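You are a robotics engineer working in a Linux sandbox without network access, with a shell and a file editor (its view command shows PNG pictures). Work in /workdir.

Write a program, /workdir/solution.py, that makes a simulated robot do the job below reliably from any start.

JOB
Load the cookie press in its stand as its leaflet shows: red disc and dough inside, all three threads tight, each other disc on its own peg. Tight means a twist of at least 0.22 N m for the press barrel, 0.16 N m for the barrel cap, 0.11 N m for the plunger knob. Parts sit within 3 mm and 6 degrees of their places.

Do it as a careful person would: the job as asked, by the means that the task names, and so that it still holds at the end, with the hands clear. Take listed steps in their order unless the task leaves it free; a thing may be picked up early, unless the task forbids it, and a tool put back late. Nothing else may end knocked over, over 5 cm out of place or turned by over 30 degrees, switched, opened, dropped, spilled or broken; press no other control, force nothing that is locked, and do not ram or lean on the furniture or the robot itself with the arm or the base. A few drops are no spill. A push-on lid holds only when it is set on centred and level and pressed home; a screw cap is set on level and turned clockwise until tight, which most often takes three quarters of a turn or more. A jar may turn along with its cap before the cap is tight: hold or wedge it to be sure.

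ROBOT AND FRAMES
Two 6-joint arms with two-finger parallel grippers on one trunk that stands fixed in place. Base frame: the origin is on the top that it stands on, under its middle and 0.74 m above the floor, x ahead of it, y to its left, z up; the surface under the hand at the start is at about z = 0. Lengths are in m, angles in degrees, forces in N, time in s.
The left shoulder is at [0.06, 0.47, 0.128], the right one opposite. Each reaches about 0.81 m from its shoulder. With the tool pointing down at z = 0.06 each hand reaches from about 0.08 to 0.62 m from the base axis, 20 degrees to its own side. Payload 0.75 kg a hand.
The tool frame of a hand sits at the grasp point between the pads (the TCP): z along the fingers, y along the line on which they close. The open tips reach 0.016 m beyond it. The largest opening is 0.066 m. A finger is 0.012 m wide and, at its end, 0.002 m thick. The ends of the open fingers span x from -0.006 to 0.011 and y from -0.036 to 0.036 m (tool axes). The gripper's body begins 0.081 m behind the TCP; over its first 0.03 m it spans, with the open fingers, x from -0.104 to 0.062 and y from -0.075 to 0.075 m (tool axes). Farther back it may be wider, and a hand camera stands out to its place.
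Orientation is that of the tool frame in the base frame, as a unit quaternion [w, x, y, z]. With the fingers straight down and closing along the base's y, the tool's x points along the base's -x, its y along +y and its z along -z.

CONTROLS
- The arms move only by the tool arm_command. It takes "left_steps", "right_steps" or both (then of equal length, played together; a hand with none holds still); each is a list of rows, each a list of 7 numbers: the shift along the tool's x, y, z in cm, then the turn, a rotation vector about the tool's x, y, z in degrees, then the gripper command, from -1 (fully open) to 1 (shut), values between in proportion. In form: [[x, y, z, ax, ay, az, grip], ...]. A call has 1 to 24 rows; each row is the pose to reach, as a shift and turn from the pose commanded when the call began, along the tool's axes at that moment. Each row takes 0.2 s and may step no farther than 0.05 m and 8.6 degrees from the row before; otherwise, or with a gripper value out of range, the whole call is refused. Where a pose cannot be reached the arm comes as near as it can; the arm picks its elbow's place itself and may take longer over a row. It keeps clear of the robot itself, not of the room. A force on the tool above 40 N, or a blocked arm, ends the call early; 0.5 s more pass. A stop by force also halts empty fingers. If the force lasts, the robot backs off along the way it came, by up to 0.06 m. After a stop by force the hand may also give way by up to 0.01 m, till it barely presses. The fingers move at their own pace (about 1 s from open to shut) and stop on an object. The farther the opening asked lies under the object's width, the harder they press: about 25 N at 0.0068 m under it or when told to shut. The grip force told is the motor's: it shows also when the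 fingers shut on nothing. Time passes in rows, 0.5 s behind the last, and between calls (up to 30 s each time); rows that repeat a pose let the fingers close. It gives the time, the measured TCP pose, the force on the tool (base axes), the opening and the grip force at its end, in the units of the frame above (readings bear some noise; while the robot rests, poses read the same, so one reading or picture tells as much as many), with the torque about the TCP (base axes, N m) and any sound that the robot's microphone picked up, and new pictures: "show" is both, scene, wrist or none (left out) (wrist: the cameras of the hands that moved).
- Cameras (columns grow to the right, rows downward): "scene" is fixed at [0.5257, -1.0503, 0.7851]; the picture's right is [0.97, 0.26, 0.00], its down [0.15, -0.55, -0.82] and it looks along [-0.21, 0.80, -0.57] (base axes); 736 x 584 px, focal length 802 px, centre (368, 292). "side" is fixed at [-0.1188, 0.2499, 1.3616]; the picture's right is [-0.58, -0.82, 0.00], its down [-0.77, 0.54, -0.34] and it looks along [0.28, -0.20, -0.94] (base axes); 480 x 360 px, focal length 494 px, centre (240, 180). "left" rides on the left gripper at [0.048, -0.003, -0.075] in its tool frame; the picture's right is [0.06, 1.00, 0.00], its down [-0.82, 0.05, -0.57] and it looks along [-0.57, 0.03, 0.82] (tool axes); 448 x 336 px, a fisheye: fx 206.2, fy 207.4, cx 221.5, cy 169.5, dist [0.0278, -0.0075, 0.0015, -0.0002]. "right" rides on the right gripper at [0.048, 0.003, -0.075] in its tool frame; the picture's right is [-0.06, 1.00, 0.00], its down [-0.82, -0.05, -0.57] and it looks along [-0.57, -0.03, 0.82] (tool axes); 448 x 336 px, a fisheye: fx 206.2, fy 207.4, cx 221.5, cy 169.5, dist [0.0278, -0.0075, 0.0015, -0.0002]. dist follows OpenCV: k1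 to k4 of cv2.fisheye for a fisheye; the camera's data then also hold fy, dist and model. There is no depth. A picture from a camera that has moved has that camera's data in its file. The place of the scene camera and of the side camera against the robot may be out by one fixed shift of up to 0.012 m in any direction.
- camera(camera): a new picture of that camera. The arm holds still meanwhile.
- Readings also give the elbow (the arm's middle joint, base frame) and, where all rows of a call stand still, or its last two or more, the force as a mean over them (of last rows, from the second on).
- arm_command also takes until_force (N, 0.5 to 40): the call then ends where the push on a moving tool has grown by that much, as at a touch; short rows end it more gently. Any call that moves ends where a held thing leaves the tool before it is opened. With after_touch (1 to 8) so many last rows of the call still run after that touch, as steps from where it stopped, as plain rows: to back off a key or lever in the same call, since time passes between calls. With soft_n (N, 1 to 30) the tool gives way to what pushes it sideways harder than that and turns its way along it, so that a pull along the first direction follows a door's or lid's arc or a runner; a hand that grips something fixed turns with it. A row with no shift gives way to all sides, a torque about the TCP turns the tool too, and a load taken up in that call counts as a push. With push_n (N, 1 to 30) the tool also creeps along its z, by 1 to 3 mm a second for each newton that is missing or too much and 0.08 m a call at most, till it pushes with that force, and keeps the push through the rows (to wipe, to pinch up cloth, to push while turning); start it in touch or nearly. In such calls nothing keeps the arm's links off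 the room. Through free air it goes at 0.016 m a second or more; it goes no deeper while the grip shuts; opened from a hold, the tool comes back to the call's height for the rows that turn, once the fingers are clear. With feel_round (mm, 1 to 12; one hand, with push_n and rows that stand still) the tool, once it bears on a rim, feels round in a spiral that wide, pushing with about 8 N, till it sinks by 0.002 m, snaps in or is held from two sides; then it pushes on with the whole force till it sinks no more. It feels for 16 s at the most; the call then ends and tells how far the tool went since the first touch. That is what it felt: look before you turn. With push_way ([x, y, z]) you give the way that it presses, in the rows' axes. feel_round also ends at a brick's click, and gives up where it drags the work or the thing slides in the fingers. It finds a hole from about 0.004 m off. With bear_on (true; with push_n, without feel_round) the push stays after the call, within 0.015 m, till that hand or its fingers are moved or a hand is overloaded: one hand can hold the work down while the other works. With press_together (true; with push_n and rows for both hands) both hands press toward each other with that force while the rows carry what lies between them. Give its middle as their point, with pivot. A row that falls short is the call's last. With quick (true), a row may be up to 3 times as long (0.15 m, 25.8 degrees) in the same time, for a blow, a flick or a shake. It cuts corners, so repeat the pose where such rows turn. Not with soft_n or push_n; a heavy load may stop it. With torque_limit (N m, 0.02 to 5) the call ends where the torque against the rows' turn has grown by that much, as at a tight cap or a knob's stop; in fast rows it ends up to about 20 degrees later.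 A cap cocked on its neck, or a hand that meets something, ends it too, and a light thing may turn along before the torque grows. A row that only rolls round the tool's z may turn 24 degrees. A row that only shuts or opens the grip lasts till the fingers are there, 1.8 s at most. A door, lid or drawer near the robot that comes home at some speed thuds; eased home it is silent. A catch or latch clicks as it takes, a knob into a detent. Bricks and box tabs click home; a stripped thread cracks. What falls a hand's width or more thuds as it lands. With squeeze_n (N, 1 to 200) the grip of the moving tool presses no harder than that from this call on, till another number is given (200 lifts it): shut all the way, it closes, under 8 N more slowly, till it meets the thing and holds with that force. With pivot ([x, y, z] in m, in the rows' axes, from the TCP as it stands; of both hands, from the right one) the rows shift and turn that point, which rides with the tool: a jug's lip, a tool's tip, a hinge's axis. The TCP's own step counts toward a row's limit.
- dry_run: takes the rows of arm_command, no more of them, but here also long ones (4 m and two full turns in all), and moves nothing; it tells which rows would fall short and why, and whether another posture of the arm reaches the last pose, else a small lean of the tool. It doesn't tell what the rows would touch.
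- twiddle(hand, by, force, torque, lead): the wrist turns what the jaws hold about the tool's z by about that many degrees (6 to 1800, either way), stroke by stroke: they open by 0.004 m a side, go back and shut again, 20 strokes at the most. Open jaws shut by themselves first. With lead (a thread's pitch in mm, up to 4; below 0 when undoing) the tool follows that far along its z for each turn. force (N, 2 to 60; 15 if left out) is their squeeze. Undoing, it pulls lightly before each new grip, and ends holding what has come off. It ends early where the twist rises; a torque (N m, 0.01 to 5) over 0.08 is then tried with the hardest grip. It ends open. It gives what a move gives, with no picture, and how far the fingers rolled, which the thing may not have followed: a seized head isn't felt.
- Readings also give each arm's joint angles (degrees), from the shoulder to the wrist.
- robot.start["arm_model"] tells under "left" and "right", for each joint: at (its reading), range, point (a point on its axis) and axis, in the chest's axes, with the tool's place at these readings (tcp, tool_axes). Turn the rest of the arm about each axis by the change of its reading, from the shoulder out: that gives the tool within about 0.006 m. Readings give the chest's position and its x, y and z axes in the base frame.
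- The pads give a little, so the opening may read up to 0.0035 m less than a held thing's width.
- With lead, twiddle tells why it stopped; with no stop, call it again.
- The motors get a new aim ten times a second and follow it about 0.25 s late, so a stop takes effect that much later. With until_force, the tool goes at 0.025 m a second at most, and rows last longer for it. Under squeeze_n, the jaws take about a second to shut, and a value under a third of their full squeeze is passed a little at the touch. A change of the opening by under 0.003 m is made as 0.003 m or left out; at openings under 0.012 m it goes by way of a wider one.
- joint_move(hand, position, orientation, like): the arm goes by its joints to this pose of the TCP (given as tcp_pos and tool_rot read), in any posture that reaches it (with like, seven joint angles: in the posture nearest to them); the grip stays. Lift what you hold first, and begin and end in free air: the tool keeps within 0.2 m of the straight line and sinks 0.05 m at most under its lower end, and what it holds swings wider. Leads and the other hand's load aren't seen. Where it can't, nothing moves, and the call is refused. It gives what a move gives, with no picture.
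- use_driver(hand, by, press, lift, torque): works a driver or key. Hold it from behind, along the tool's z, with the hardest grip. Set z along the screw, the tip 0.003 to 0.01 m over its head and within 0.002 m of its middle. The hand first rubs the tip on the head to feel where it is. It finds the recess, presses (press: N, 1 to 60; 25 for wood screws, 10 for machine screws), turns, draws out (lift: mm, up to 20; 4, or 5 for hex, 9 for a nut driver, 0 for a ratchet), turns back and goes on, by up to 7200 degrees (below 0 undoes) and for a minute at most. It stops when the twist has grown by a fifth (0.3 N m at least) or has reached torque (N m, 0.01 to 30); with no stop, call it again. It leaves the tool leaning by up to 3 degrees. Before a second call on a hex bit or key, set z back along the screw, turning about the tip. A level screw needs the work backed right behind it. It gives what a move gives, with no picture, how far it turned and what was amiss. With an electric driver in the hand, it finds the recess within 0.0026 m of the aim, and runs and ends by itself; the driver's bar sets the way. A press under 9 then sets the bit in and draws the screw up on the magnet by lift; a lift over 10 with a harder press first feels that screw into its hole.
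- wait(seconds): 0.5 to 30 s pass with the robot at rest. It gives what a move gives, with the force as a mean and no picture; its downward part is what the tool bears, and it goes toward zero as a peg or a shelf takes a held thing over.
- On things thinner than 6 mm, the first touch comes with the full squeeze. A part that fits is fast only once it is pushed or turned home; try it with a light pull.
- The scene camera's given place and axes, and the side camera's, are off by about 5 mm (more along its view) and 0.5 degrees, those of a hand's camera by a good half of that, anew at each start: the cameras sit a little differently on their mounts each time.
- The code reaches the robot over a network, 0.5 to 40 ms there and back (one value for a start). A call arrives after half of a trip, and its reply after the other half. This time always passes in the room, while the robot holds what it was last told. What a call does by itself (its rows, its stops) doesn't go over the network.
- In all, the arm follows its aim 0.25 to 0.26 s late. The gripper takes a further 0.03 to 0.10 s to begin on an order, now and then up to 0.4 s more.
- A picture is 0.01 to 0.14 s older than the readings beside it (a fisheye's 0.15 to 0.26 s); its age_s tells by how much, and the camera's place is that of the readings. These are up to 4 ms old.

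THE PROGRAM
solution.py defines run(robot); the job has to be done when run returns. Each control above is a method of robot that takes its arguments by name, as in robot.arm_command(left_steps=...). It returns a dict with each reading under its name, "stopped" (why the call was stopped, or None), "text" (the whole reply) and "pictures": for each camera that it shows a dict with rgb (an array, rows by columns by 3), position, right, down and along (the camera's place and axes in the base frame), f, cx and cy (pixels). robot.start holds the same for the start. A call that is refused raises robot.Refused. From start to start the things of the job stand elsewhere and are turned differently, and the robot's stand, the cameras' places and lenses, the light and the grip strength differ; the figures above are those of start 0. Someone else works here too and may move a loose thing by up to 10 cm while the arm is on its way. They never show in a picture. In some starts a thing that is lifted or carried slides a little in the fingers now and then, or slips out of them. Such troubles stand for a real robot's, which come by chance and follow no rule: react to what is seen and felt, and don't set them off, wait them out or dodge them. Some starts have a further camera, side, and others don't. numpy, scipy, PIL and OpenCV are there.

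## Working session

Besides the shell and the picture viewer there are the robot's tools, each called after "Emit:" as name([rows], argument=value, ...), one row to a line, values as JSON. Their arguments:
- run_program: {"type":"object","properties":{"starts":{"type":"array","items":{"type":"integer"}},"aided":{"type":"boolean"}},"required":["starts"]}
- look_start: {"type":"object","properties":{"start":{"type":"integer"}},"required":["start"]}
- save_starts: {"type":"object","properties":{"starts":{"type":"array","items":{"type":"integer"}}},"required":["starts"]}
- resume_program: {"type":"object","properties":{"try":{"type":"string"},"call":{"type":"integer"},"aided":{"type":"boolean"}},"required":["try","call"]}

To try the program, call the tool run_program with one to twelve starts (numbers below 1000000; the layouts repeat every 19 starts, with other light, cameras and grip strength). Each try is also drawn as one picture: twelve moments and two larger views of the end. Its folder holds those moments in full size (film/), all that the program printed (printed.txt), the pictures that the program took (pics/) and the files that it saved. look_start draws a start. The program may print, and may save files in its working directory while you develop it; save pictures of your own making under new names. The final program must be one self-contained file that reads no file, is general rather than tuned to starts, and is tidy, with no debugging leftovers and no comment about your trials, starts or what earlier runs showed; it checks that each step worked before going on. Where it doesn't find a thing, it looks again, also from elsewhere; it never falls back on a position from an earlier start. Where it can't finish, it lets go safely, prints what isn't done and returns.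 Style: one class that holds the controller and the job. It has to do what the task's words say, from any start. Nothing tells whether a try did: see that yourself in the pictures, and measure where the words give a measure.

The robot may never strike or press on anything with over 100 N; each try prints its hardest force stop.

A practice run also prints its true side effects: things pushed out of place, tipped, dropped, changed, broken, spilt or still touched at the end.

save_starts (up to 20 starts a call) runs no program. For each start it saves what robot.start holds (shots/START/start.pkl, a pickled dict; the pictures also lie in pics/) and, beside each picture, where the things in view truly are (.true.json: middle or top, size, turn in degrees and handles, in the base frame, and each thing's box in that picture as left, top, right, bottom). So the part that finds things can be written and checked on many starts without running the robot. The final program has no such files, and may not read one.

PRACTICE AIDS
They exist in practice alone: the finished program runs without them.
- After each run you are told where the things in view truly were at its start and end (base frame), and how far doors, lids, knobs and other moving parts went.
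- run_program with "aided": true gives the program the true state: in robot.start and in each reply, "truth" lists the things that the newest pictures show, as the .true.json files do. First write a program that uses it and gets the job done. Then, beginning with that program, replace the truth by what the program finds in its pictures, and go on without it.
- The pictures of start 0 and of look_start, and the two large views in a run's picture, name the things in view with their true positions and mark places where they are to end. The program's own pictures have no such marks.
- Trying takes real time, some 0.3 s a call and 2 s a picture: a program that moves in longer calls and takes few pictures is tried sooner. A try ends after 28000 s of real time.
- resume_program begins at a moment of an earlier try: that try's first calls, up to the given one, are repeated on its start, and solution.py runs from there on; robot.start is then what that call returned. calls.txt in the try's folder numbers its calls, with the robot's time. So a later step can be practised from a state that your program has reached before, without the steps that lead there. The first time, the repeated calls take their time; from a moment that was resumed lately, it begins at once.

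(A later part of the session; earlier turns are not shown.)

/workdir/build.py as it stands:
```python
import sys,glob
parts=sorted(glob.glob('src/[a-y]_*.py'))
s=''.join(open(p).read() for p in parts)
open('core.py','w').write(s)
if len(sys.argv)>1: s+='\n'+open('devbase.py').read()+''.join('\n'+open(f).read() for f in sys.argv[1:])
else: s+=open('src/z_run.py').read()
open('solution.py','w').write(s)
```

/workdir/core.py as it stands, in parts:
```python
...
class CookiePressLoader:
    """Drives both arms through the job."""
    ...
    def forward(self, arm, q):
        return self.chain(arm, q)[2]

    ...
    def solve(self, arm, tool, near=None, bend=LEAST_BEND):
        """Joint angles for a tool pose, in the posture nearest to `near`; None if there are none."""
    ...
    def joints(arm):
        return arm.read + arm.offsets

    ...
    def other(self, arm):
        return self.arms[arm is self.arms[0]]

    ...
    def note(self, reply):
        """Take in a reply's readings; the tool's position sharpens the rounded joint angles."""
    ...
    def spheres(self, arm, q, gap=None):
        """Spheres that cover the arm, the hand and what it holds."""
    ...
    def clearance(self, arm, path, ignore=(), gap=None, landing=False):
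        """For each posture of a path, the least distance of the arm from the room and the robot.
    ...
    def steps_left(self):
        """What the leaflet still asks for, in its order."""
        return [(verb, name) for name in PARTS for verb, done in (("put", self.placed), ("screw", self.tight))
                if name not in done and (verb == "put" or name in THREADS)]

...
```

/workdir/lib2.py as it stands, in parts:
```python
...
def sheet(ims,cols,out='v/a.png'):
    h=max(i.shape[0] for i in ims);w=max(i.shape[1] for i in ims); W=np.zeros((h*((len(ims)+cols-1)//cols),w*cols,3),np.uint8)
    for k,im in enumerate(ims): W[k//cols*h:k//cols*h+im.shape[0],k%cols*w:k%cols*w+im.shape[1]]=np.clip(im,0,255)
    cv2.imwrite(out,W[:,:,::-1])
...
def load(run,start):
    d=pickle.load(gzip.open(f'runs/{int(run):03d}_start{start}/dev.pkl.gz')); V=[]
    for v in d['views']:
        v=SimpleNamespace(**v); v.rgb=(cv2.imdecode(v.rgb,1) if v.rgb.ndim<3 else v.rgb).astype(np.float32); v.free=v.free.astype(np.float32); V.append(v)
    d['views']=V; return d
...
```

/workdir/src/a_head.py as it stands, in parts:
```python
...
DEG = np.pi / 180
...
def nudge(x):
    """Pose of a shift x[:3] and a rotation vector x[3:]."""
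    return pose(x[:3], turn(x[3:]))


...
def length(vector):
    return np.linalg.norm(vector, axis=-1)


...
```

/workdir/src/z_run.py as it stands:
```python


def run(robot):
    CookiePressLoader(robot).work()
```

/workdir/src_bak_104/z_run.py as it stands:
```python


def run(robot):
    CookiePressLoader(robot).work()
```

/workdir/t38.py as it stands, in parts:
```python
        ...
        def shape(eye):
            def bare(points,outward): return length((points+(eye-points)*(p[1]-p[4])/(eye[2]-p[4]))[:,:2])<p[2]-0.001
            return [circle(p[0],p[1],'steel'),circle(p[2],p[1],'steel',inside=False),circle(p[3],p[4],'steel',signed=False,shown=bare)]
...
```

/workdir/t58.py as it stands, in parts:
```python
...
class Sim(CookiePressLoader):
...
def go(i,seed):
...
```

```bash
cd /workdir && cat t58.py t59.py | cut -c1-240; cat > t107.py <<'E'
from lib2 import *
d=load(105,168); L={x[0]:x for x in d['log']}
c=CookiePressLoader.__new__(CookiePressLoader); vars(c).update(pickle.load(open('runs/105_start168/ck_barrel_tight.pkl','rb'))[0])
l,r=c.arms
v=[v for v in d['views'] if v.n==437][0]; l.held='dough'; l.grasp=v.grasp
c.note(L[446][3]); q0=c.joints(r); ql=c.joints(l); lread=l.read.copy()
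c.note(L[447][3]); q1=c.joints(r); l.read=lread
print(np.round(L[447][2]['right_steps'],1))
org=c.forward(r,q0); q=q0
for row in L[447][2]['right_steps']:
    T=org@nudge(np.r_[np.array(row[:3])/100,np.array(row[3:6])*DEG]); q=c.solve(r,T,q) if c.solve(r,T,q) is not None else q
    A,B=c.spheres(r,q),c.spheres(l,ql); D=length(A[:,None,:3]-B[:,:3])-A[:,3:]-B[:,3]; i,j=np.unravel_index(D.argmin(),D.shape)
    print((T[:3,3]*1e3).round(),(q/DEG).round(),'clear',(c.clearance(r,[q])*1e3).round(1),'arm',round(D.min()*1e3,1),i,j,(A[i]*1e3).round(),(B[j]*1e3).round())
print((q1/DEG).round())
E
python3 t107.py
```

```text
# kinematic-only rehearsal of the whole job
from lib2 import *
import t22, time, core
class Sim(CookiePressLoader):
    def setq(s,arm,q):
        arm.read=np.array(q)-arm.offsets; arm.aim=arm.read
        if arm.held: s.places[arm.held]=s.tool(arm)@arm.grasp
    def follow(s,arm,path,free=True,**o):
        if len(path): s.setq(arm,path[-1])
    def swing(s,arm,q,splits=2):
        if q is None: raise Trouble('swing out of reach')
        s.setq(arm,q)
    def press(s,arm,d): pass
    def set_fingers(s,arm,gap,squeeze=200):
        if gap>0: arm.gap=gap; return
        f=sys._getframe(1).f_locals; n=f['name']
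        if f.get('holder') is arm: n=THREADS[n].base
        arm.gap=PARTS[n].width-0.001
    def look(s,arm): arm.view=SimpleNamespace(arm=arm); return arm.view
    def without(s,v,n): return v
    def sight(s,v,n,d): return s.places[n].copy()
    def sight_held(s,arm): pass
    def sight_rod(s,arm): return s.places['plunger'][:3,3].copy()
    def stand_has_moved(s,arm): return False
    def track_stand(s,v): return True
    def shows_seated(s,v,n): return True
    def knob_has_caught(s,arm): return True
    def wind_up(s,*a): return True
    def centre_disc(s,arm,yaw): s.glide(arm,s.carrying(arm,s.home('red',.04),yaw)); return True
    def barrel_has_caught(s,arm):
        w=s.other(arm); s.view_stand(w,np.array([WELL_X,0,0.06]),(30,15,45,0)); s.park(w)
        return s.barrel_end_known or s.rng.random()<0.5
    def search(s,arm,name): pass
def make(i,seed):
    c=t22.make(i); c.__class__=Sim; c.rng=rng=np.random.default_rng(seed*100+i)
    c.clutter=np.zeros(table_grid(CLUTTER_CELL,0).shape[:2])
    if seed:
        for _ in range(200):
            d=rng.uniform(-.1,.1,2)
            if length(d)>.1: continue
            F=shifted(c.stand,np.r_[d,0])
            ok=all(length(np.maximum(np.abs(apply(inverse(F),middle(n,P))[:2])-STAND_HALF,0))>c.extent(n)+(.03 if c.on_tray(P) else .012) for n,P in c.places.items())
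            corners=apply(F,[(a*.115,b*.065,0) for a in(-1,1) for b in(-1,1)])
            if ok and apply(inverse(c.leaflet),corners)[:,0].max()<-.01 and length(np.maximum(np.abs(apply(inverse(F),np.zeros(3))[:2])-STAND_HALF,0))>.07: c.stand=F; break
    discs=[F[:2,3] for n,F in c.places.items() if n!='dough' and c.on_tray(F)]
    if len(discs)>1: c.rails=np.linalg.svd(discs-np.mean(discs,axis=0))[2][0]
    return c
def go(i,seed):
    c=make(i,seed); t0=time.time(); msgs=[]
    for a in c.arms: a.calibrated=True
    while c.steps_left():
        st=c.steps_left()[0]
        for k in range(4):
            try: k and c.withdraw(); c.advance(); break
            except Trouble as e:
                if 'other end' not in str(e):
                    import traceback; tb=traceback.extract_tb(e.__traceback__); msgs.append(f'{st[0]} {st[1]}: {e} @'+'>'.join(f.name for f in tb[2:]))
        else: msgs.append('GAVE UP'); break
    print(i,seed,'well',c.home('ring',0)[:2,3].round(2),f'{time.time()-t0:.0f}s',*(f'\n     {m} x{msgs.count(m)}' for m in dict.fromkeys(msgs)),flush=True); return c
if __name__=='__main__':
    for seed in eval(sys.argv[2]):
        for i in eval(sys.argv[1]): go(i,seed)
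from t58 import *
from t57 import why
def trav(s,arm,goal,margin=0.025):
    try: CookiePressLoader.travel(s,arm,goal,margin)
    except Trouble as e:
        if goal is not None and not getattr(s,'shown',0)>1:
            s.shown=getattr(s,'shown',0)+1
            print(' ',e,'held',arm.held,'from',sys._getframe(1).f_code.co_name)
            for q in (s.joints(arm),goal):
                print('   ',(q/DEG).round(),s.forward(arm,q)[:3,3].round(3),[why(s,arm,s.raised(arm,q,z)) for z in(0,.025,.05,.075,.1,.15)])
            o=s.other(arm); print('    other',(s.joints(o)/DEG).round(),s.tool(o)[:3,3].round(3))
        raise
Sim.travel=trav
if __name__=='__main__':
  for seed in eval(sys.argv[2]):
    for i in eval(sys.argv[1]): go(i,seed)
[[ 2.3  0.2  0.8 -0.3 -0.  -0.2 -1. ]
 [ 4.7  0.1  1.5 -0.3 -0.  -0.2 -1. ]
 [ 7.   0.   2.3 -0.2 -0.  -0.2 -1. ]
 [ 9.4 -0.1  3.1 -0.1 -0.  -0.2 -1. ]
 [11.7 -0.1  3.9  0.  -0.  -0.3 -1. ]
 [14.  -0.2  4.6  0.1 -0.1 -0.4 -1. ]
 [14.  -0.2  4.6  0.1 -0.1 -0.4 -1. ]]
[ 144. -144.  225.] [ 76. -36. 148.   0.  -2.  -0.] clear [6.1] arm 6.1 18 27 [ 112. -127.  218.    4.] [ 108. -102.  207.   18.]
[ 145. -145.  200.] [ 75. -33. 152.  -1.  -8.   1.] clear [8.4] arm 8.4 18 27 [ 113. -128.  193.    4.] [ 108. -102.  207.   18.]
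[ 145. -146.  176.] [ 75. -30. 155.  -1. -15.   0.] clear [8.4] arm 8.4 18 23 [ 114. -129.  168.    4.] [ 113. -102.  177.   16.]
[ 146. -147.  151.] [ 75. -25. 158.  -1. -23.   0.] clear [12.2] arm 12.2 18 49 [ 114. -130.  144.    4.] [ 137. -120.  143.    9.]
[ 147. -148.  127.] [ 75. -19. 160.  -1. -32.   0.] clear [8.9] arm 12.1 18 41 [ 115. -131.  119.    4.] [ 137. -120.  121.    9.]
[ 147. -149.  102.] [ 74. -11. 162.  -1. -41.  -0.] clear [8.8] arm 12.4 18 33 [ 116. -132.   95.    4.] [ 137. -120.   99.    9.]
[ 147. -149.  102.] [ 74. -11. 162.  -1. -41.  -0.] clear [8.8] arm 12.4 18 33 [ 116. -132.   95.    4.] [ 137. -120.   99.    9.]
[ 75. -23. 159.  -1. -29.   4.]
```

```bash
cd /workdir && sed -n 440,450p runs/105_start168/calls.txt; cat > solution.py <<'E'
import numpy as np
def run(robot):
    def say(r): print(r['t'],r['left_tcp_pos'],r['left_wrist_force'],r['right_tcp_pos'],r['right_wrist_force'],r['right_wrist_torque'],r['right_joint angles'],r['stopped'] if 'stopped' in r else '')
    say(robot.start)
    for c in ('scene','side','left','right'): robot.camera(camera=c)
    for k in range(12):
        r=robot.arm_command(right_steps=[[.5,0,.165,0,0,0,-1],[1,0,.33,0,0,0,-1],[1,0,.33,0,0,0,-1]]); say(r)
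        if np.linalg.norm(r['right_wrist_force'])>12: break
    for c in ('scene','side','left','right'): robot.camera(camera=c)
E
```

```text
440 556.3 s arm_command
441 557.7 s joint_move
442 559.0 s joint_move
443 560.1 s wait
444 560.1 s camera
445 561.4 s arm_command
446 563.4 s joint_move
447 565.2 s arm_command
448 566.5 s arm_command
449 568.9 s arm_command
450 571.3 s joint_move
```

Emit:
resume_program(try="105_start168", call=446, aided=true)

```text
start 168: the program ran to its end; ended at 572 s after 16 calls; force stops 0; side effects: press dough is still touched; press barrel is still touched; picture: runs/106_start168/film.png
truly, at the start (base frame, m): press stand middle [0.21, -0.078, 0.028], turned 27.0 degrees; nose ring middle [0.162, 0.102, 0.01], turned 164.0 degrees; blue disc middle [0.124, -0.266, 0.016], turned -94.0 degrees; red disc middle [0.198, -0.271, 0.016], turned -94.0 degrees; green disc middle [0.271, -0.277, 0.016], turned -94.0 degrees; yellow disc middle [0.345, -0.282, 0.016], turned -94.0 degrees; chilled dough log middle [0.244, 0.25, 0.034], turned -110.0 degrees; press plunger middle [0.378, 0.404, 0.045], turned -1.0 degrees; press barrel middle [0.095, 0.29, 0.026], turned -85.0 degrees; barrel cap middle [0.391, 0.117, 0.009], turned 7.0 degrees; plunger knob middle [0.383, -0.092, 0.016], turned 168.0 degrees; white saucer middle [0.244, 0.25, 0.007], turned -110.0 degrees; press leaflet middle [0.572, -0.018, 0.133], turned -92.0 degrees; ribbed drainer middle [0.235, -0.274, 0.007], turned -94.0 degrees; cake pillar middle [0.307, -0.53, 0.05], turned -90.0 degrees; sugar bee middle [0.255, -0.53, 0.038], turned 0.0 degrees
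truly, at the end (base frame, m): press stand middle [0.212, -0.08, 0.028], turned 28.0 degrees; nose ring middle [0.152, -0.111, 0.032], turned 148.0 degrees; blue disc middle [0.124, -0.266, 0.016], turned -94.0 degrees; red disc middle [0.151, -0.112, 0.028], turned -44.0 degrees; green disc middle [0.271, -0.277, 0.016], turned -94.0 degrees; yellow disc middle [0.345, -0.282, 0.016], turned -94.0 degrees; chilled dough log middle [0.154, -0.108, 0.113], turned -113.0 degrees; press plunger middle [0.378, 0.404, 0.045], turned -1.0 degrees; press barrel middle [0.152, -0.111, 0.081], turned -85.0 degrees; barrel cap middle [0.391, 0.117, 0.009], turned 7.0 degrees; plunger knob middle [0.383, -0.092, 0.016], turned 168.0 degrees; ribbed drainer middle [0.235, -0.274, 0.007], turned -94.0 degrees; white saucer middle [0.244, 0.25, 0.007], turned -110.0 degrees; sugar bee middle [0.203, -0.53, 0.038], turned 0.0 degrees; sugar bee middle [0.255, -0.53, 0.038], turned 0.0 degrees; press leaflet middle [0.572, -0.018, 0.133], turned -92.0 degrees
561.6 [0.1569, -0.0991, 0.1515] [0.4, 0.0, -0.2] [0.1464, -0.1416, 0.2549] [1.2, 0.6, 2.3] [-0.1, 0.02, 0.01] [75.3, -38.1, 0.0, 143.9, 0.4, 3.1, 0.8] None
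562.9 [0.157, -0.099, 0.1511] [0.7, 0.1, -0.9] [0.146, -0.1417, 0.2447] [0.3, -0.4, 1.0] [-0.09, 0.05, -0.02] [75.3, -37.4, 0.0, 145.6, 3.3, 0.6, -2.0] None
564.1 [0.157, -0.0991, 0.1508] [0.5, 0.7, 0.2] [0.1453, -0.1417, 0.2345] [-1.0, -0.1, 1.1] [-0.08, 0.04, 0.02] [75.5, -36.6, 0.0, 147.2, 1.5, -1.8, -0.2] None
565.2 [0.157, -0.0991, 0.1506] [0.1, 0.3, 0.0] [0.1433, -0.1414, 0.2241] [0.0, 0.4, 1.3] [-0.12, 0.05, 0.06] [75.8, -35.4, 0.0, 148.9, 1.4, -4.9, -0.1] None
566.4 [0.157, -0.099, 0.1504] [0.6, 0.3, -0.5] [0.1434, -0.141, 0.2128] [0.0, -0.5, 1.4] [-0.1, 0.01, -0.02] [75.9, -34.1, 0.0, 150.5, 1.8, -7.8, -0.4] None
567.7 [0.1582, -0.0981, 0.1488] [-0.2, 3.0, -2.5] [0.1442, -0.1406, 0.2042] [0.4, -1.5, 2.7] [0.02, 0.07, 0.05] [75.9, -32.7, 0.0, 151.8, 2.3, -10.8, -0.4] None
568.9 [0.1583, -0.0971, 0.1463] [-0.9, 3.8, -3.6] [0.1449, -0.1411, 0.1953] [-0.5, -4.4, 5.7] [-0.02, 0.16, 0.1] [75.7, -31.3, 0.0, 153.2, 1.4, -13.8, 0.5] None
570.5 [0.1585, -0.0964, 0.1443] [-0.5, 3.9, -2.1] [0.1459, -0.141, 0.1862] [1.3, -6.2, 6.8] [0.04, 0.11, 0.21] [75.8, -29.6, 0.0, 154.5, 2.1, -17.2, 0.5] None
572.2 [0.1583, -0.0957, 0.1438] [-1.1, 6.9, -1.1] [0.1465, -0.1406, 0.1785] [1.5, -8.8, 9.6] [0.15, 0.21, 0.25] [75.8, -27.9, 0.0, 155.6, 2.3, -20.7, 0.8] None
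```

```bash
cd /workdir && python3 build.py && ls runs/106_start168/pics | grep png; python3 - <<'E'
from lib2 import *
import os
ims=[]
for f in sorted(glob.glob('runs/106_start168/pics/*.png'))[-8:]:
    im=cv2.imread(f)[:,:,::-1]
    if 'scene' in f: im=im[120:400,400:736]
    im=np.ascontiguousarray(cv2.resize(im,None,fx=480/im.shape[1],fy=480/im.shape[1],interpolation=cv2.INTER_CUBIC)); cv2.putText(im,os.path.basename(f),(4,18),0,.6,(255,255,0),2); ims.append(im)
sheet(ims,4)
E
```

```text
493_scene.png
494_side.png
495_left.png
496_right.png
505_scene.png
506_side.png
507_left.png
508_right.png
```

View /workdir/v/a.png

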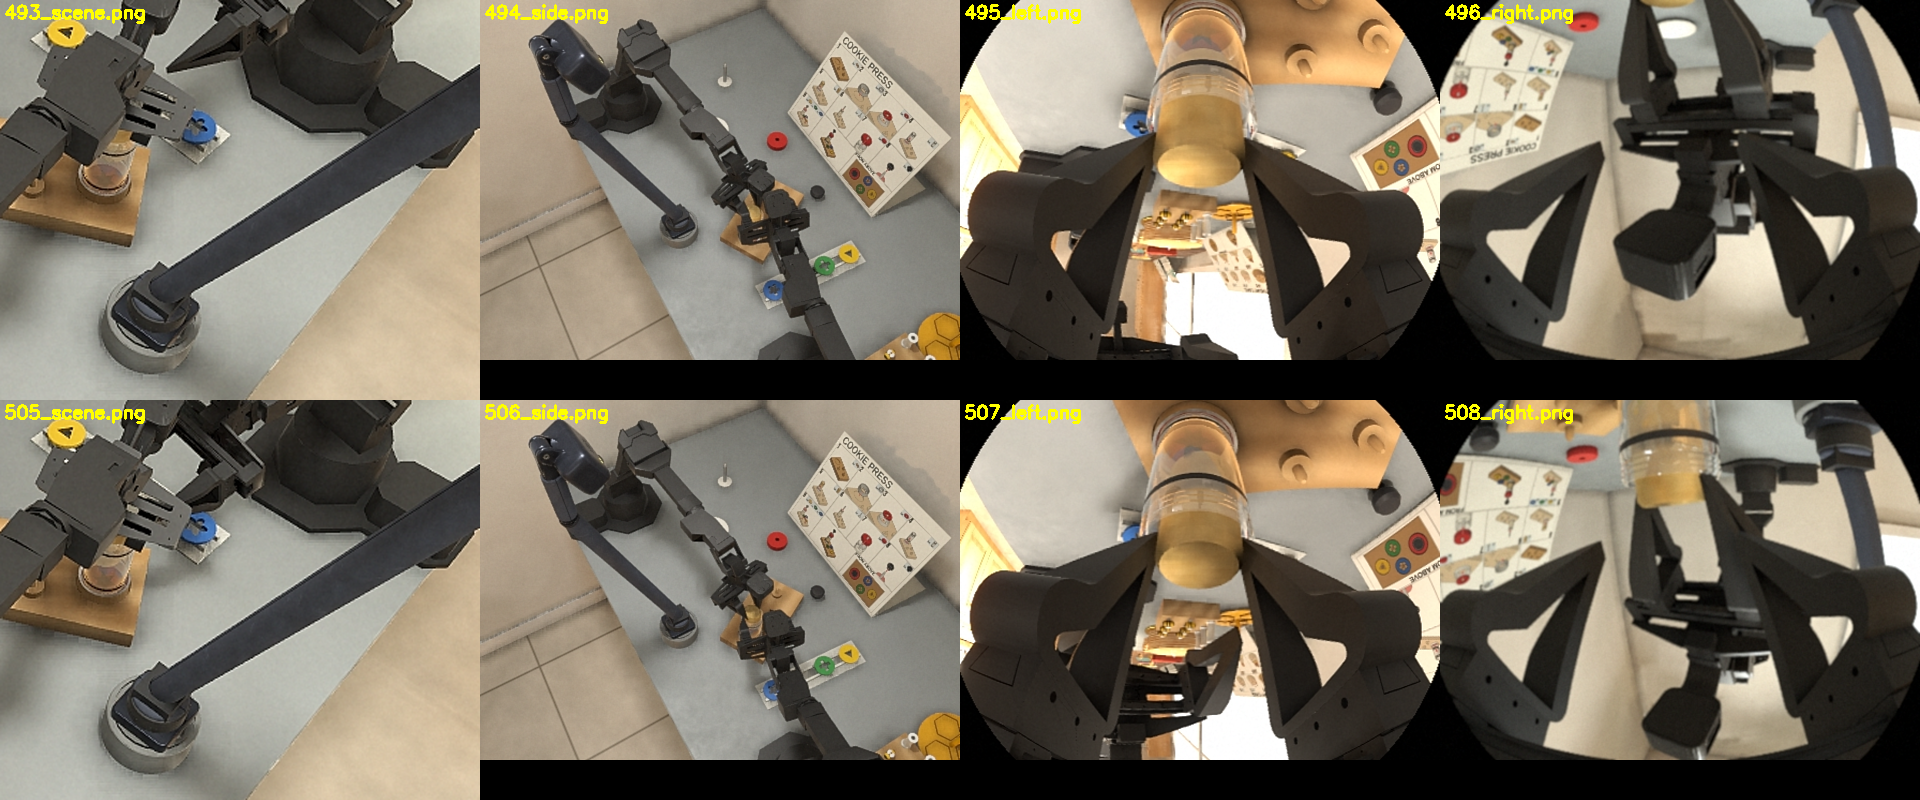

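```bash
cd /workdir && cat > t108.py <<'E'
# rehearsal that reports close passes
from t98 import *
import t58, traceback
def armgap(s,arm,q):
    o=s.other(arm); A,B=s.spheres(arm,q),s.spheres(o,s.joints(o)); return (length(A[:,None,:3]-B[:,:3])-A[:,3:]-B[:,3]).min()
fo,sw=Sim.follow,Sim.swing
def watch(s,arm,path):
    names=[f.name for f in traceback.extract_stack()]
    if 'advance' in names: names=names[names.index('advance')+1:-2]
    P=[s.joints(arm)]
    for q in path: P+=list(np.linspace(P[-1],q,2+int(np.abs(q-P[-1]).max()/(2*DEG)))[1:])
    g=min(armgap(s,arm,q) for q in P); key='>'.join(n for n in names if n not in('trav','__enter__','__exit__'))
    st=s.steps_left()[0][1]
    if g<.02 and 'stroke' not in key: s.close[st,key,'ARM']=min(s.close.get((st,key,'ARM'),1),g)
    if 'travel' in names:
        c=s.clearance(arm,P)
        if c.min()<.009 : s.close[st,key,'any']=min(s.close.get((st,key,'any'),1),c.min())
def follow(s,arm,path,free=True,**o): watch(s,arm,path); return fo(s,arm,path,free,**o)
def swing(s,arm,q,splits=2):
    if q is not None: watch(s,arm,[q])
    return sw(s,arm,q)
Sim.follow,Sim.swing=follow,swing
if __name__=='__main__':
  for seed in eval(sys.argv[2]):
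    for i in eval(sys.argv[1]):
        Sim.close={}; go(i,seed)
        for k,g in Sim.close.items(): print('      CLOSE',*k,round(g*1e3,1),flush=True)
E
export OMP_NUM_THREADS=1 OPENBLAS_NUM_THREADS=1; (timeout 560 python3 t108.py "range(0,19,2)" "[0]" > o1.txt 2>&1 &) ; timeout 560 python3 t108.py "range(1,19,2)" "[0]" > o2.txt 2>&1; sleep 15; cat o1.txt o2.txt | cut -c1-200
```

```text
0 0 well [ 0.27 -0.09] 8s
      CLOSE barrel screw>turn_tight>travel ARM 16.5
      CLOSE barrel screw>turn_tight>settle ARM 13.8
      CLOSE barrel screw>turn_tight>lift ARM 8.9
      CLOSE barrel screw>turn_tight ARM 16.3
      CLOSE barrel screw>lift ARM 16.7
      CLOSE dough put>insert>release_dough>reaching_in>settle ARM 13.6
      CLOSE cap screw>turn_tight>travel any 8.1
      CLOSE cap screw>turn_tight>lift ARM 14.4
      CLOSE knob screw>turn_tight>lift ARM 12.9
2 0 well [0.31 0.06] 8s
      CLOSE barrel screw>turn_tight>travel ARM 18.1
      CLOSE barrel screw>turn_tight>settle ARM 15.7
      CLOSE barrel screw>turn_tight>lift ARM 10.8
      CLOSE barrel screw>turn_tight ARM 17.9
      CLOSE barrel screw>lift ARM 17.8
      CLOSE dough put>insert>release_dough>reaching_in>settle ARM 15.0
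      CLOSE dough put>insert>release_dough>release>release>lift ARM 8.4
      CLOSE dough put>insert>release_dough>reaching_in>glide ARM 18.1
      CLOSE cap screw>turn_tight>travel any 8.1
      CLOSE cap screw>turn_tight>lift ARM 14.4
      CLOSE cap screw>turn_tight>settle ARM 19.7
      CLOSE knob screw>turn_tight>travel ARM 19.9
      CLOSE knob screw>turn_tight>settle ARM 14.2
      CLOSE knob screw>turn_tight>lift ARM 10.0
      CLOSE knob screw>turn_tight ARM 18.0
      CLOSE knob screw>lift ARM 18.0
4 0 well [0.31 0.1 ] 8s
      CLOSE barrel screw>turn_tight>travel ARM 17.9
      CLOSE barrel screw>turn_tight>settle ARM 17.5
      CLOSE barrel screw>turn_tight ARM 17.8
      CLOSE barrel screw>turn_tight>lift ARM 17.5
      CLOSE barrel screw>lift ARM 16.4
      CLOSE barrel screw>reaching_in>glide ARM 18.1
      CLOSE dough put>insert>release_dough>reaching_in>settle ARM 13.8
      CLOSE dough put>insert>release_dough>release>release>lift ARM 5.8
      CLOSE dough put>insert>release_dough>reaching_in>glide ARM 15.8
      CLOSE cap screw>turn_tight>travel any 8.1
      CLOSE cap screw>turn_tight>lift ARM 14.1
      CLOSE cap screw>turn_tight>settle ARM 19.4
      CLOSE knob screw>turn_tight>travel ARM 19.6
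      CLOSE knob screw>turn_tight>settle ARM 13.8
      CLOSE knob screw>turn_tight>lift ARM 9.5
      CLOSE knob screw>turn_tight ARM 17.5
      CLOSE knob screw>lift ARM 17.7
6 0 well [ 0.27 -0.07] 8s 
     put cap: the left hand cannot bring the cap part to its place @put>insert>aim_at_home x1
      CLOSE barrel screw>turn_tight>lift ARM 12.9
      CLOSE barrel screw>turn_tight ARM 19.5
      CLOSE barrel screw>turn_tight>settle ARM 20.0
      CLOSE dough put>insert>release_dough>reaching_in>settle ARM 14.0
      CLOSE dough put>insert>release_dough>release>release>lift ARM 13.5
      CLOSE cap screw>turn_tight>travel any 8.1
      CLOSE cap screw>turn_tight>settle ARM 19.2
      CLOSE cap screw>turn_tight>lift ARM 12.3
      CLOSE knob screw>turn_tight>settle ARM 16.6
      CLOSE knob screw>turn_tight>lift ARM 6.4
      CLOSE knob screw>turn_tight ARM 17.4
      CLOSE green put>is_seated>view_stand>overlook>travel any 8.9
8 0 well [ 0.45 -0.12] 7s
      CLOSE barrel screw>turn_tight>lift ARM 12.7
      CLOSE barrel screw>turn_tight>settle ARM 19.8
      CLOSE barrel screw>turn_tight ARM 19.5
      CLOSE dough put>insert>release_dough>reaching_in>settle ARM 15.0
      CLOSE dough put>insert>release_dough>release>release>lift ARM 18.0
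      CLOSE dough put>insert>release_dough>reaching_in>glide ARM 18.0
      CLOSE cap screw>turn_tight>travel any 8.1
      CLOSE cap screw>turn_tight>settle ARM 16.9
      CLOSE cap screw>turn_tight>lift ARM 13.1
      CLOSE knob screw>turn_tight>lift ARM 16.5
  the right arm has no clear way held None from reaching_in
    [ 77. -27. 136.  -0.  26.   0.] [ 0.14 -0.14  0.18] ['28(room7,sph14)', '22(room7,sph27)', '16(room7,sph23)', '7(room7,sph19)', '2(room7,sph19)', '30(room7,sph19)']
    [  44.   38.   90.   69.   96. -131.] [ 0.22 -0.05  0.1 ] ['11(room18,sph12)', '32(room18,sph12)', '33(room7,sph19)', '18(room7,sph19)', '11(room7,sph19)', '-14(room7,sph19)']
    other [-78.  31.  58.  -0.  91.  -3.] [ 0.16 -0.02  0.16]
10 0 well [ 0.16 -0.02] 10s
      CLOSE barrel screw>turn_tight>settle ARM 18.5
      CLOSE barrel screw>turn_tight>lift ARM 13.4
      CLOSE dough put>insert>release_dough>reaching_in>settle ARM 5.8
      CLOSE dough put>insert>release_dough>release>release>lift ARM 6.0
      CLOSE dough put>insert>release_dough>reaching_in>glide ARM 17.7
      CLOSE cap screw>turn_tight>travel any 8.1
      CLOSE cap screw>turn_tight>lift ARM 13.5
      CLOSE knob screw>turn_tight>lift ARM 12.8
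12 0 well [ 0.31 -0.09] 8s
      CLOSE barrel screw>turn_tight>lift ARM 10.4
      CLOSE barrel screw>turn_tight ARM 17.4
      CLOSE dough put>insert>release_dough>reaching_in>settle ARM 13.9
      CLOSE dough put>insert>release_dough>release>release>lift ARM 16.8
      CLOSE dough put>insert>release_dough>reaching_in>glide ARM 18.6
      CLOSE cap screw>turn_tight>travel any 8.1
      CLOSE cap screw>turn_tight>lift ARM 13.4
      CLOSE knob screw>turn_tight>settle ARM 16.6
      CLOSE knob screw>turn_tight>lift ARM 7.3
      CLOSE knob screw>turn_tight ARM 17.3
      CLOSE blue put>is_seated>view_stand>overlook>travel any 8.7
14 0 well [ 0.16 -0.01] 9s
      CLOSE barrel screw>turn_tight>settle ARM 19.1
      CLOSE barrel screw>turn_tight>lift ARM 13.8
      CLOSE barrel screw>turn_tight ARM 20.0
      CLOSE dough put>insert>release_dough>reaching_in>settle ARM 15.5
      CLOSE dough put>insert>release_dough>release>release>lift ARM 17.7
      CLOSE cap screw>turn_tight>travel any 8.1
      CLOSE cap screw>turn_tight>lift ARM 14.0
      CLOSE knob screw>turn_tight>lift ARM 13.8
  the right arm has no clear way held None from park
    [ 77. -16. 167.  -0. -41.   0.] [ 0.13 -0.17  0.1 ] ['15(room16,sph19)', '15(room16,sph19)', '19(room16,sph19)', '11(room7,sph18)', '5(room7,sph18)', '2(room7,sph18)']
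    [ 15. -24. 106.  -0.  98.   0.] [ 0.28 -0.41  0.27] ['94(room9,sph19)', '119(room9,sph18)', '144(room9,sph18)', '169(room9,sph18)', '194(room9,sph18)', '234(room9,sph1)']
    other [-83.  26.  64.   4.  62.  -9.] [ 0.14 -0.1   0.19]
16 0 well [ 0.13 -0.11] 8s
      CLOSE barrel screw>turn_tight>travel ARM 20.0
      CLOSE barrel screw>turn_tight>settle ARM 17.8
      CLOSE barrel screw>turn_tight>lift ARM 13.2
      CLOSE barrel screw>turn_tight ARM 19.8
      CLOSE barrel screw>lift ARM 19.9
      CLOSE dough put>insert>release_dough>reaching_in>travel ARM 2.6
      CLOSE dough put>insert>release_dough>reaching_in>travel any 2.6
      CLOSE dough put>insert>release_dough>reaching_in>settle ARM 13.5
      CLOSE cap screw>turn_tight>travel any 8.1
      CLOSE cap screw>turn_tight>lift ARM 14.8
      CLOSE knob screw>turn_tight>lift ARM 14.0
18 0 well [0.26 0.09] 9s
      CLOSE barrel screw>turn_tight>lift ARM 12.3
      CLOSE barrel screw>turn_tight ARM 18.9
      CLOSE dough put>insert>release_dough>reaching_in>settle ARM 15.2
      CLOSE dough put>insert>release_dough>release>release>lift ARM 8.0
      CLOSE dough put>insert>release_dough>reaching_in>glide ARM 17.4
      CLOSE cap screw>turn_tight>travel any 8.1
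      CLOSE cap screw>turn_tight>lift ARM 14.1
      CLOSE knob screw>turn_tight>travel ARM 19.5
      CLOSE knob screw>turn_tight>settle ARM 13.6
      CLOSE knob screw>turn_tight>lift ARM 9.8
      CLOSE knob screw>turn_tight ARM 17.6
      CLOSE knob screw>lift ARM 17.8
1 0 well [ 0.36 -0.05] 7s
      CLOSE barrel screw>turn_tight>settle ARM 18.0
      CLOSE barrel screw>turn_tight>lift ARM 13.6
      CLOSE barrel screw>turn_tight ARM 19.9
      CLOSE dough put>insert>release_dough>reaching_in>settle ARM 15.6
      CLOSE cap screw>turn_tight>travel any 8.1
      CLOSE cap screw>turn_tight>settle ARM 16.8
      CLOSE cap screw>turn_tight>lift ARM 13.1
      CLOSE knob screw>turn_tight>travel ARM 19.9
      CLOSE knob screw>turn_tight>settle ARM 14.8
      CLOSE knob screw>turn_tight>lift ARM 11.5
      CLOSE knob screw>turn_tight ARM 18.3
      CLOSE knob screw>lift ARM 18.8
3 0 well [0.32 0.03] 9s
      CLOSE barrel screw>turn_tight>lift ARM 14.3
      CLOSE barrel screw>turn_tight ARM 13.7
      CLOSE dough put>insert>release_dough>reaching_in>settle ARM 14.9
      CLOSE cap screw>reaching_in>travel any 6.7
      CLOSE cap screw>turn_tight>travel any 8.1
      CLOSE cap screw>turn_tight>settle ARM 16.4
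      CLOSE cap screw>turn_tight>lift ARM 11.5
      CLOSE knob screw>withdraw>park>travel any 6.5
      CLOSE knob screw>turn_tight>lift ARM 10.8
5 0 well [0.3  0.01] 8s
      CLOSE barrel screw>turn_tight>travel ARM 19.9
      CLOSE barrel screw>turn_tight>settle ARM 17.8
      CLOSE barrel screw>turn_tight>lift ARM 13.4
      CLOSE barrel screw>turn_tight ARM 19.7
      CLOSE barrel screw>lift ARM 19.7
      CLOSE dough put>insert>release_dough>reaching_in>settle ARM 14.7
      CLOSE dough put>insert>release_dough>release>release>lift ARM 10.3
      CLOSE dough put>insert>release_dough>reaching_in>glide ARM 19.0
      CLOSE cap screw>turn_tight>travel any 8.1
      CLOSE cap screw>turn_tight>settle ARM 17.5
      CLOSE cap screw>turn_tight>lift ARM 12.6
      CLOSE knob screw>turn_tight>travel ARM 19.4
      CLOSE knob screw>turn_tight>settle ARM 13.2
      CLOSE knob screw>turn_tight ARM 16.7
      CLOSE knob screw>turn_tight>lift ARM 9.8
      CLOSE knob screw>lift ARM 17.1
      CLOSE green put>insert>travel any 7.6
      CLOSE green put>is_seated>view_stand>overlook>travel any 4.5
7 0 well [0.44 0.04] 8s
      CLOSE barrel screw>turn_tight>travel ARM 18.4
      CLOSE barrel screw>turn_tight>settle ARM 16.1
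      CLOSE barrel screw>turn_tight>lift ARM 11.3
      CLOSE barrel screw>turn_tight ARM 18.1
      CLOSE barrel screw>lift ARM 17.8
      CLOSE dough put>insert>release_dough>reaching_in>settle ARM 5.4
      CLOSE dough put>insert>release_dough>release>release>lift ARM -1.1
      CLOSE dough put>insert>release_dough>reaching_in>glide ARM 3.3
      CLOSE cap screw>turn_tight>travel any 7.8
      CLOSE cap screw>turn_tight>settle ARM 18.7
      CLOSE cap screw>turn_tight>lift ARM 15.3
      CLOSE knob screw>turn_tight>settle ARM 18.9
      CLOSE knob screw>turn_tight>lift ARM 13.2
9 0 well [ 0.3 -0. ] 9s
      CLOSE barrel screw>turn_tight>settle ARM 19.2
      CLOSE barrel screw>turn_tight>lift ARM 13.7
      CLOSE barrel screw>turn_tight ARM 19.9
      CLOSE dough put>insert>release_dough>reaching_in>settle ARM 14.0
      CLOSE dough put>insert>release_dough>release>release>lift ARM 8.9
      CLOSE dough put>insert>release_dough>reaching_in>glide ARM 16.5
      CLOSE cap screw>turn_tight>travel any 8.1
      CLOSE cap screw>turn_tight>settle ARM 17.7
      CLOSE cap screw>turn_tight>lift ARM 13.0
      CLOSE knob screw>withdraw>park>travel any 8.9
      CLOSE knob screw>turn_tight>lift ARM 9.7
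      CLOSE knob screw>turn_tight ARM 17.5
11 0 well [0.29 0.05] 9s
      CLOSE barrel screw>turn_tight>travel ARM 18.9
      CLOSE barrel screw>turn_tight>settle ARM 16.6
      CLOSE barrel screw>turn_tight>lift ARM 11.9
      CLOSE barrel screw>turn_tight ARM 18.7
      CLOSE barrel screw>lift ARM 18.6
      CLOSE dough put>insert>release_dough>reaching_in>settle ARM 13.9
      CLOSE dough put>insert>release_dough>release>release>lift ARM 6.8
      CLOSE dough put>insert>release_dough>reaching_in>glide ARM 16.7
      CLOSE cap screw>turn_tight>travel any 8.1
      CLOSE cap screw>turn_tight>lift ARM 14.6
      CLOSE knob screw>turn_tight>settle ARM 16.4
      CLOSE knob screw>turn_tight>lift ARM 6.7
      CLOSE knob screw>turn_tight ARM 17.7
      CLOSE blue put>is_seated>view_stand>overlook>travel any 6.9
13 0 well [ 0.17 -0.07] 9s
      CLOSE barrel screw>turn_tight>travel ARM 16.7
      CLOSE barrel screw>turn_tight>settle ARM 14.1
      CLOSE barrel screw>turn_tight>lift ARM 9.0
      CLOSE barrel screw>turn_tight ARM 16.5
      CLOSE barrel screw>lift ARM 16.1
      CLOSE barrel screw>reaching_in>glide ARM 19.8
      CLOSE dough put>insert>release_dough>reaching_in>settle ARM 15.6
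      CLOSE cap screw>turn_tight>travel any 8.1
      CLOSE cap screw>turn_tight>lift ARM 14.3
      CLOSE knob screw>turn_tight>lift ARM 11.4
15 0 well [ 0.2 -0. ] 9s
      CLOSE barrel screw>reaching_in>travel any 8.4
      CLOSE barrel screw>turn_tight>travel ARM 19.3
      CLOSE barrel screw>turn_tight>settle ARM 17.1
      CLOSE barrel screw>turn_tight>lift ARM 12.3
      CLOSE barrel screw>turn_tight ARM 19.1
      CLOSE barrel screw>lift ARM 19.2
      CLOSE dough screw>withdraw>park>travel any 8.1
      CLOSE dough put>insert>release_dough>reaching_in>settle ARM 15.5
      CLOSE dough put>insert>release_dough>release>release>lift ARM 9.8
      CLOSE cap screw>turn_tight>travel any 8.1
      CLOSE cap screw>turn_tight>lift ARM 15.1
      CLOSE knob screw>turn_tight>lift ARM 17.1
17 0 well [0.31 0.05] 7s
      CLOSE barrel screw>turn_tight>travel ARM 18.4
      CLOSE barrel screw>turn_tight>settle ARM 16.0
      CLOSE barrel screw>turn_tight>lift ARM 11.2
      CLOSE barrel screw>turn_tight ARM 18.2
      CLOSE barrel screw>lift ARM 18.1
      CLOSE dough put>insert>release_dough>reaching_in>settle ARM 14.9
      CLOSE dough put>insert>release_dough>release>release>lift ARM 7.3
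      CLOSE dough put>insert>release_dough>reaching_in>glide ARM 17.4
      CLOSE cap screw>turn_tight>travel any 8.1
      CLOSE cap screw>turn_tight>lift ARM 13.9
      CLOSE cap screw>turn_tight>settle ARM 19.8
      CLOSE knob screw>turn_tight>travel ARM 19.5
      CLOSE knob screw>turn_tight>settle ARM 13.8
      CLOSE knob screw>turn_tight>lift ARM 9.7
      CLOSE knob screw>turn_tight ARM 17.8
      CLOSE knob screw>lift ARM 17.9
```

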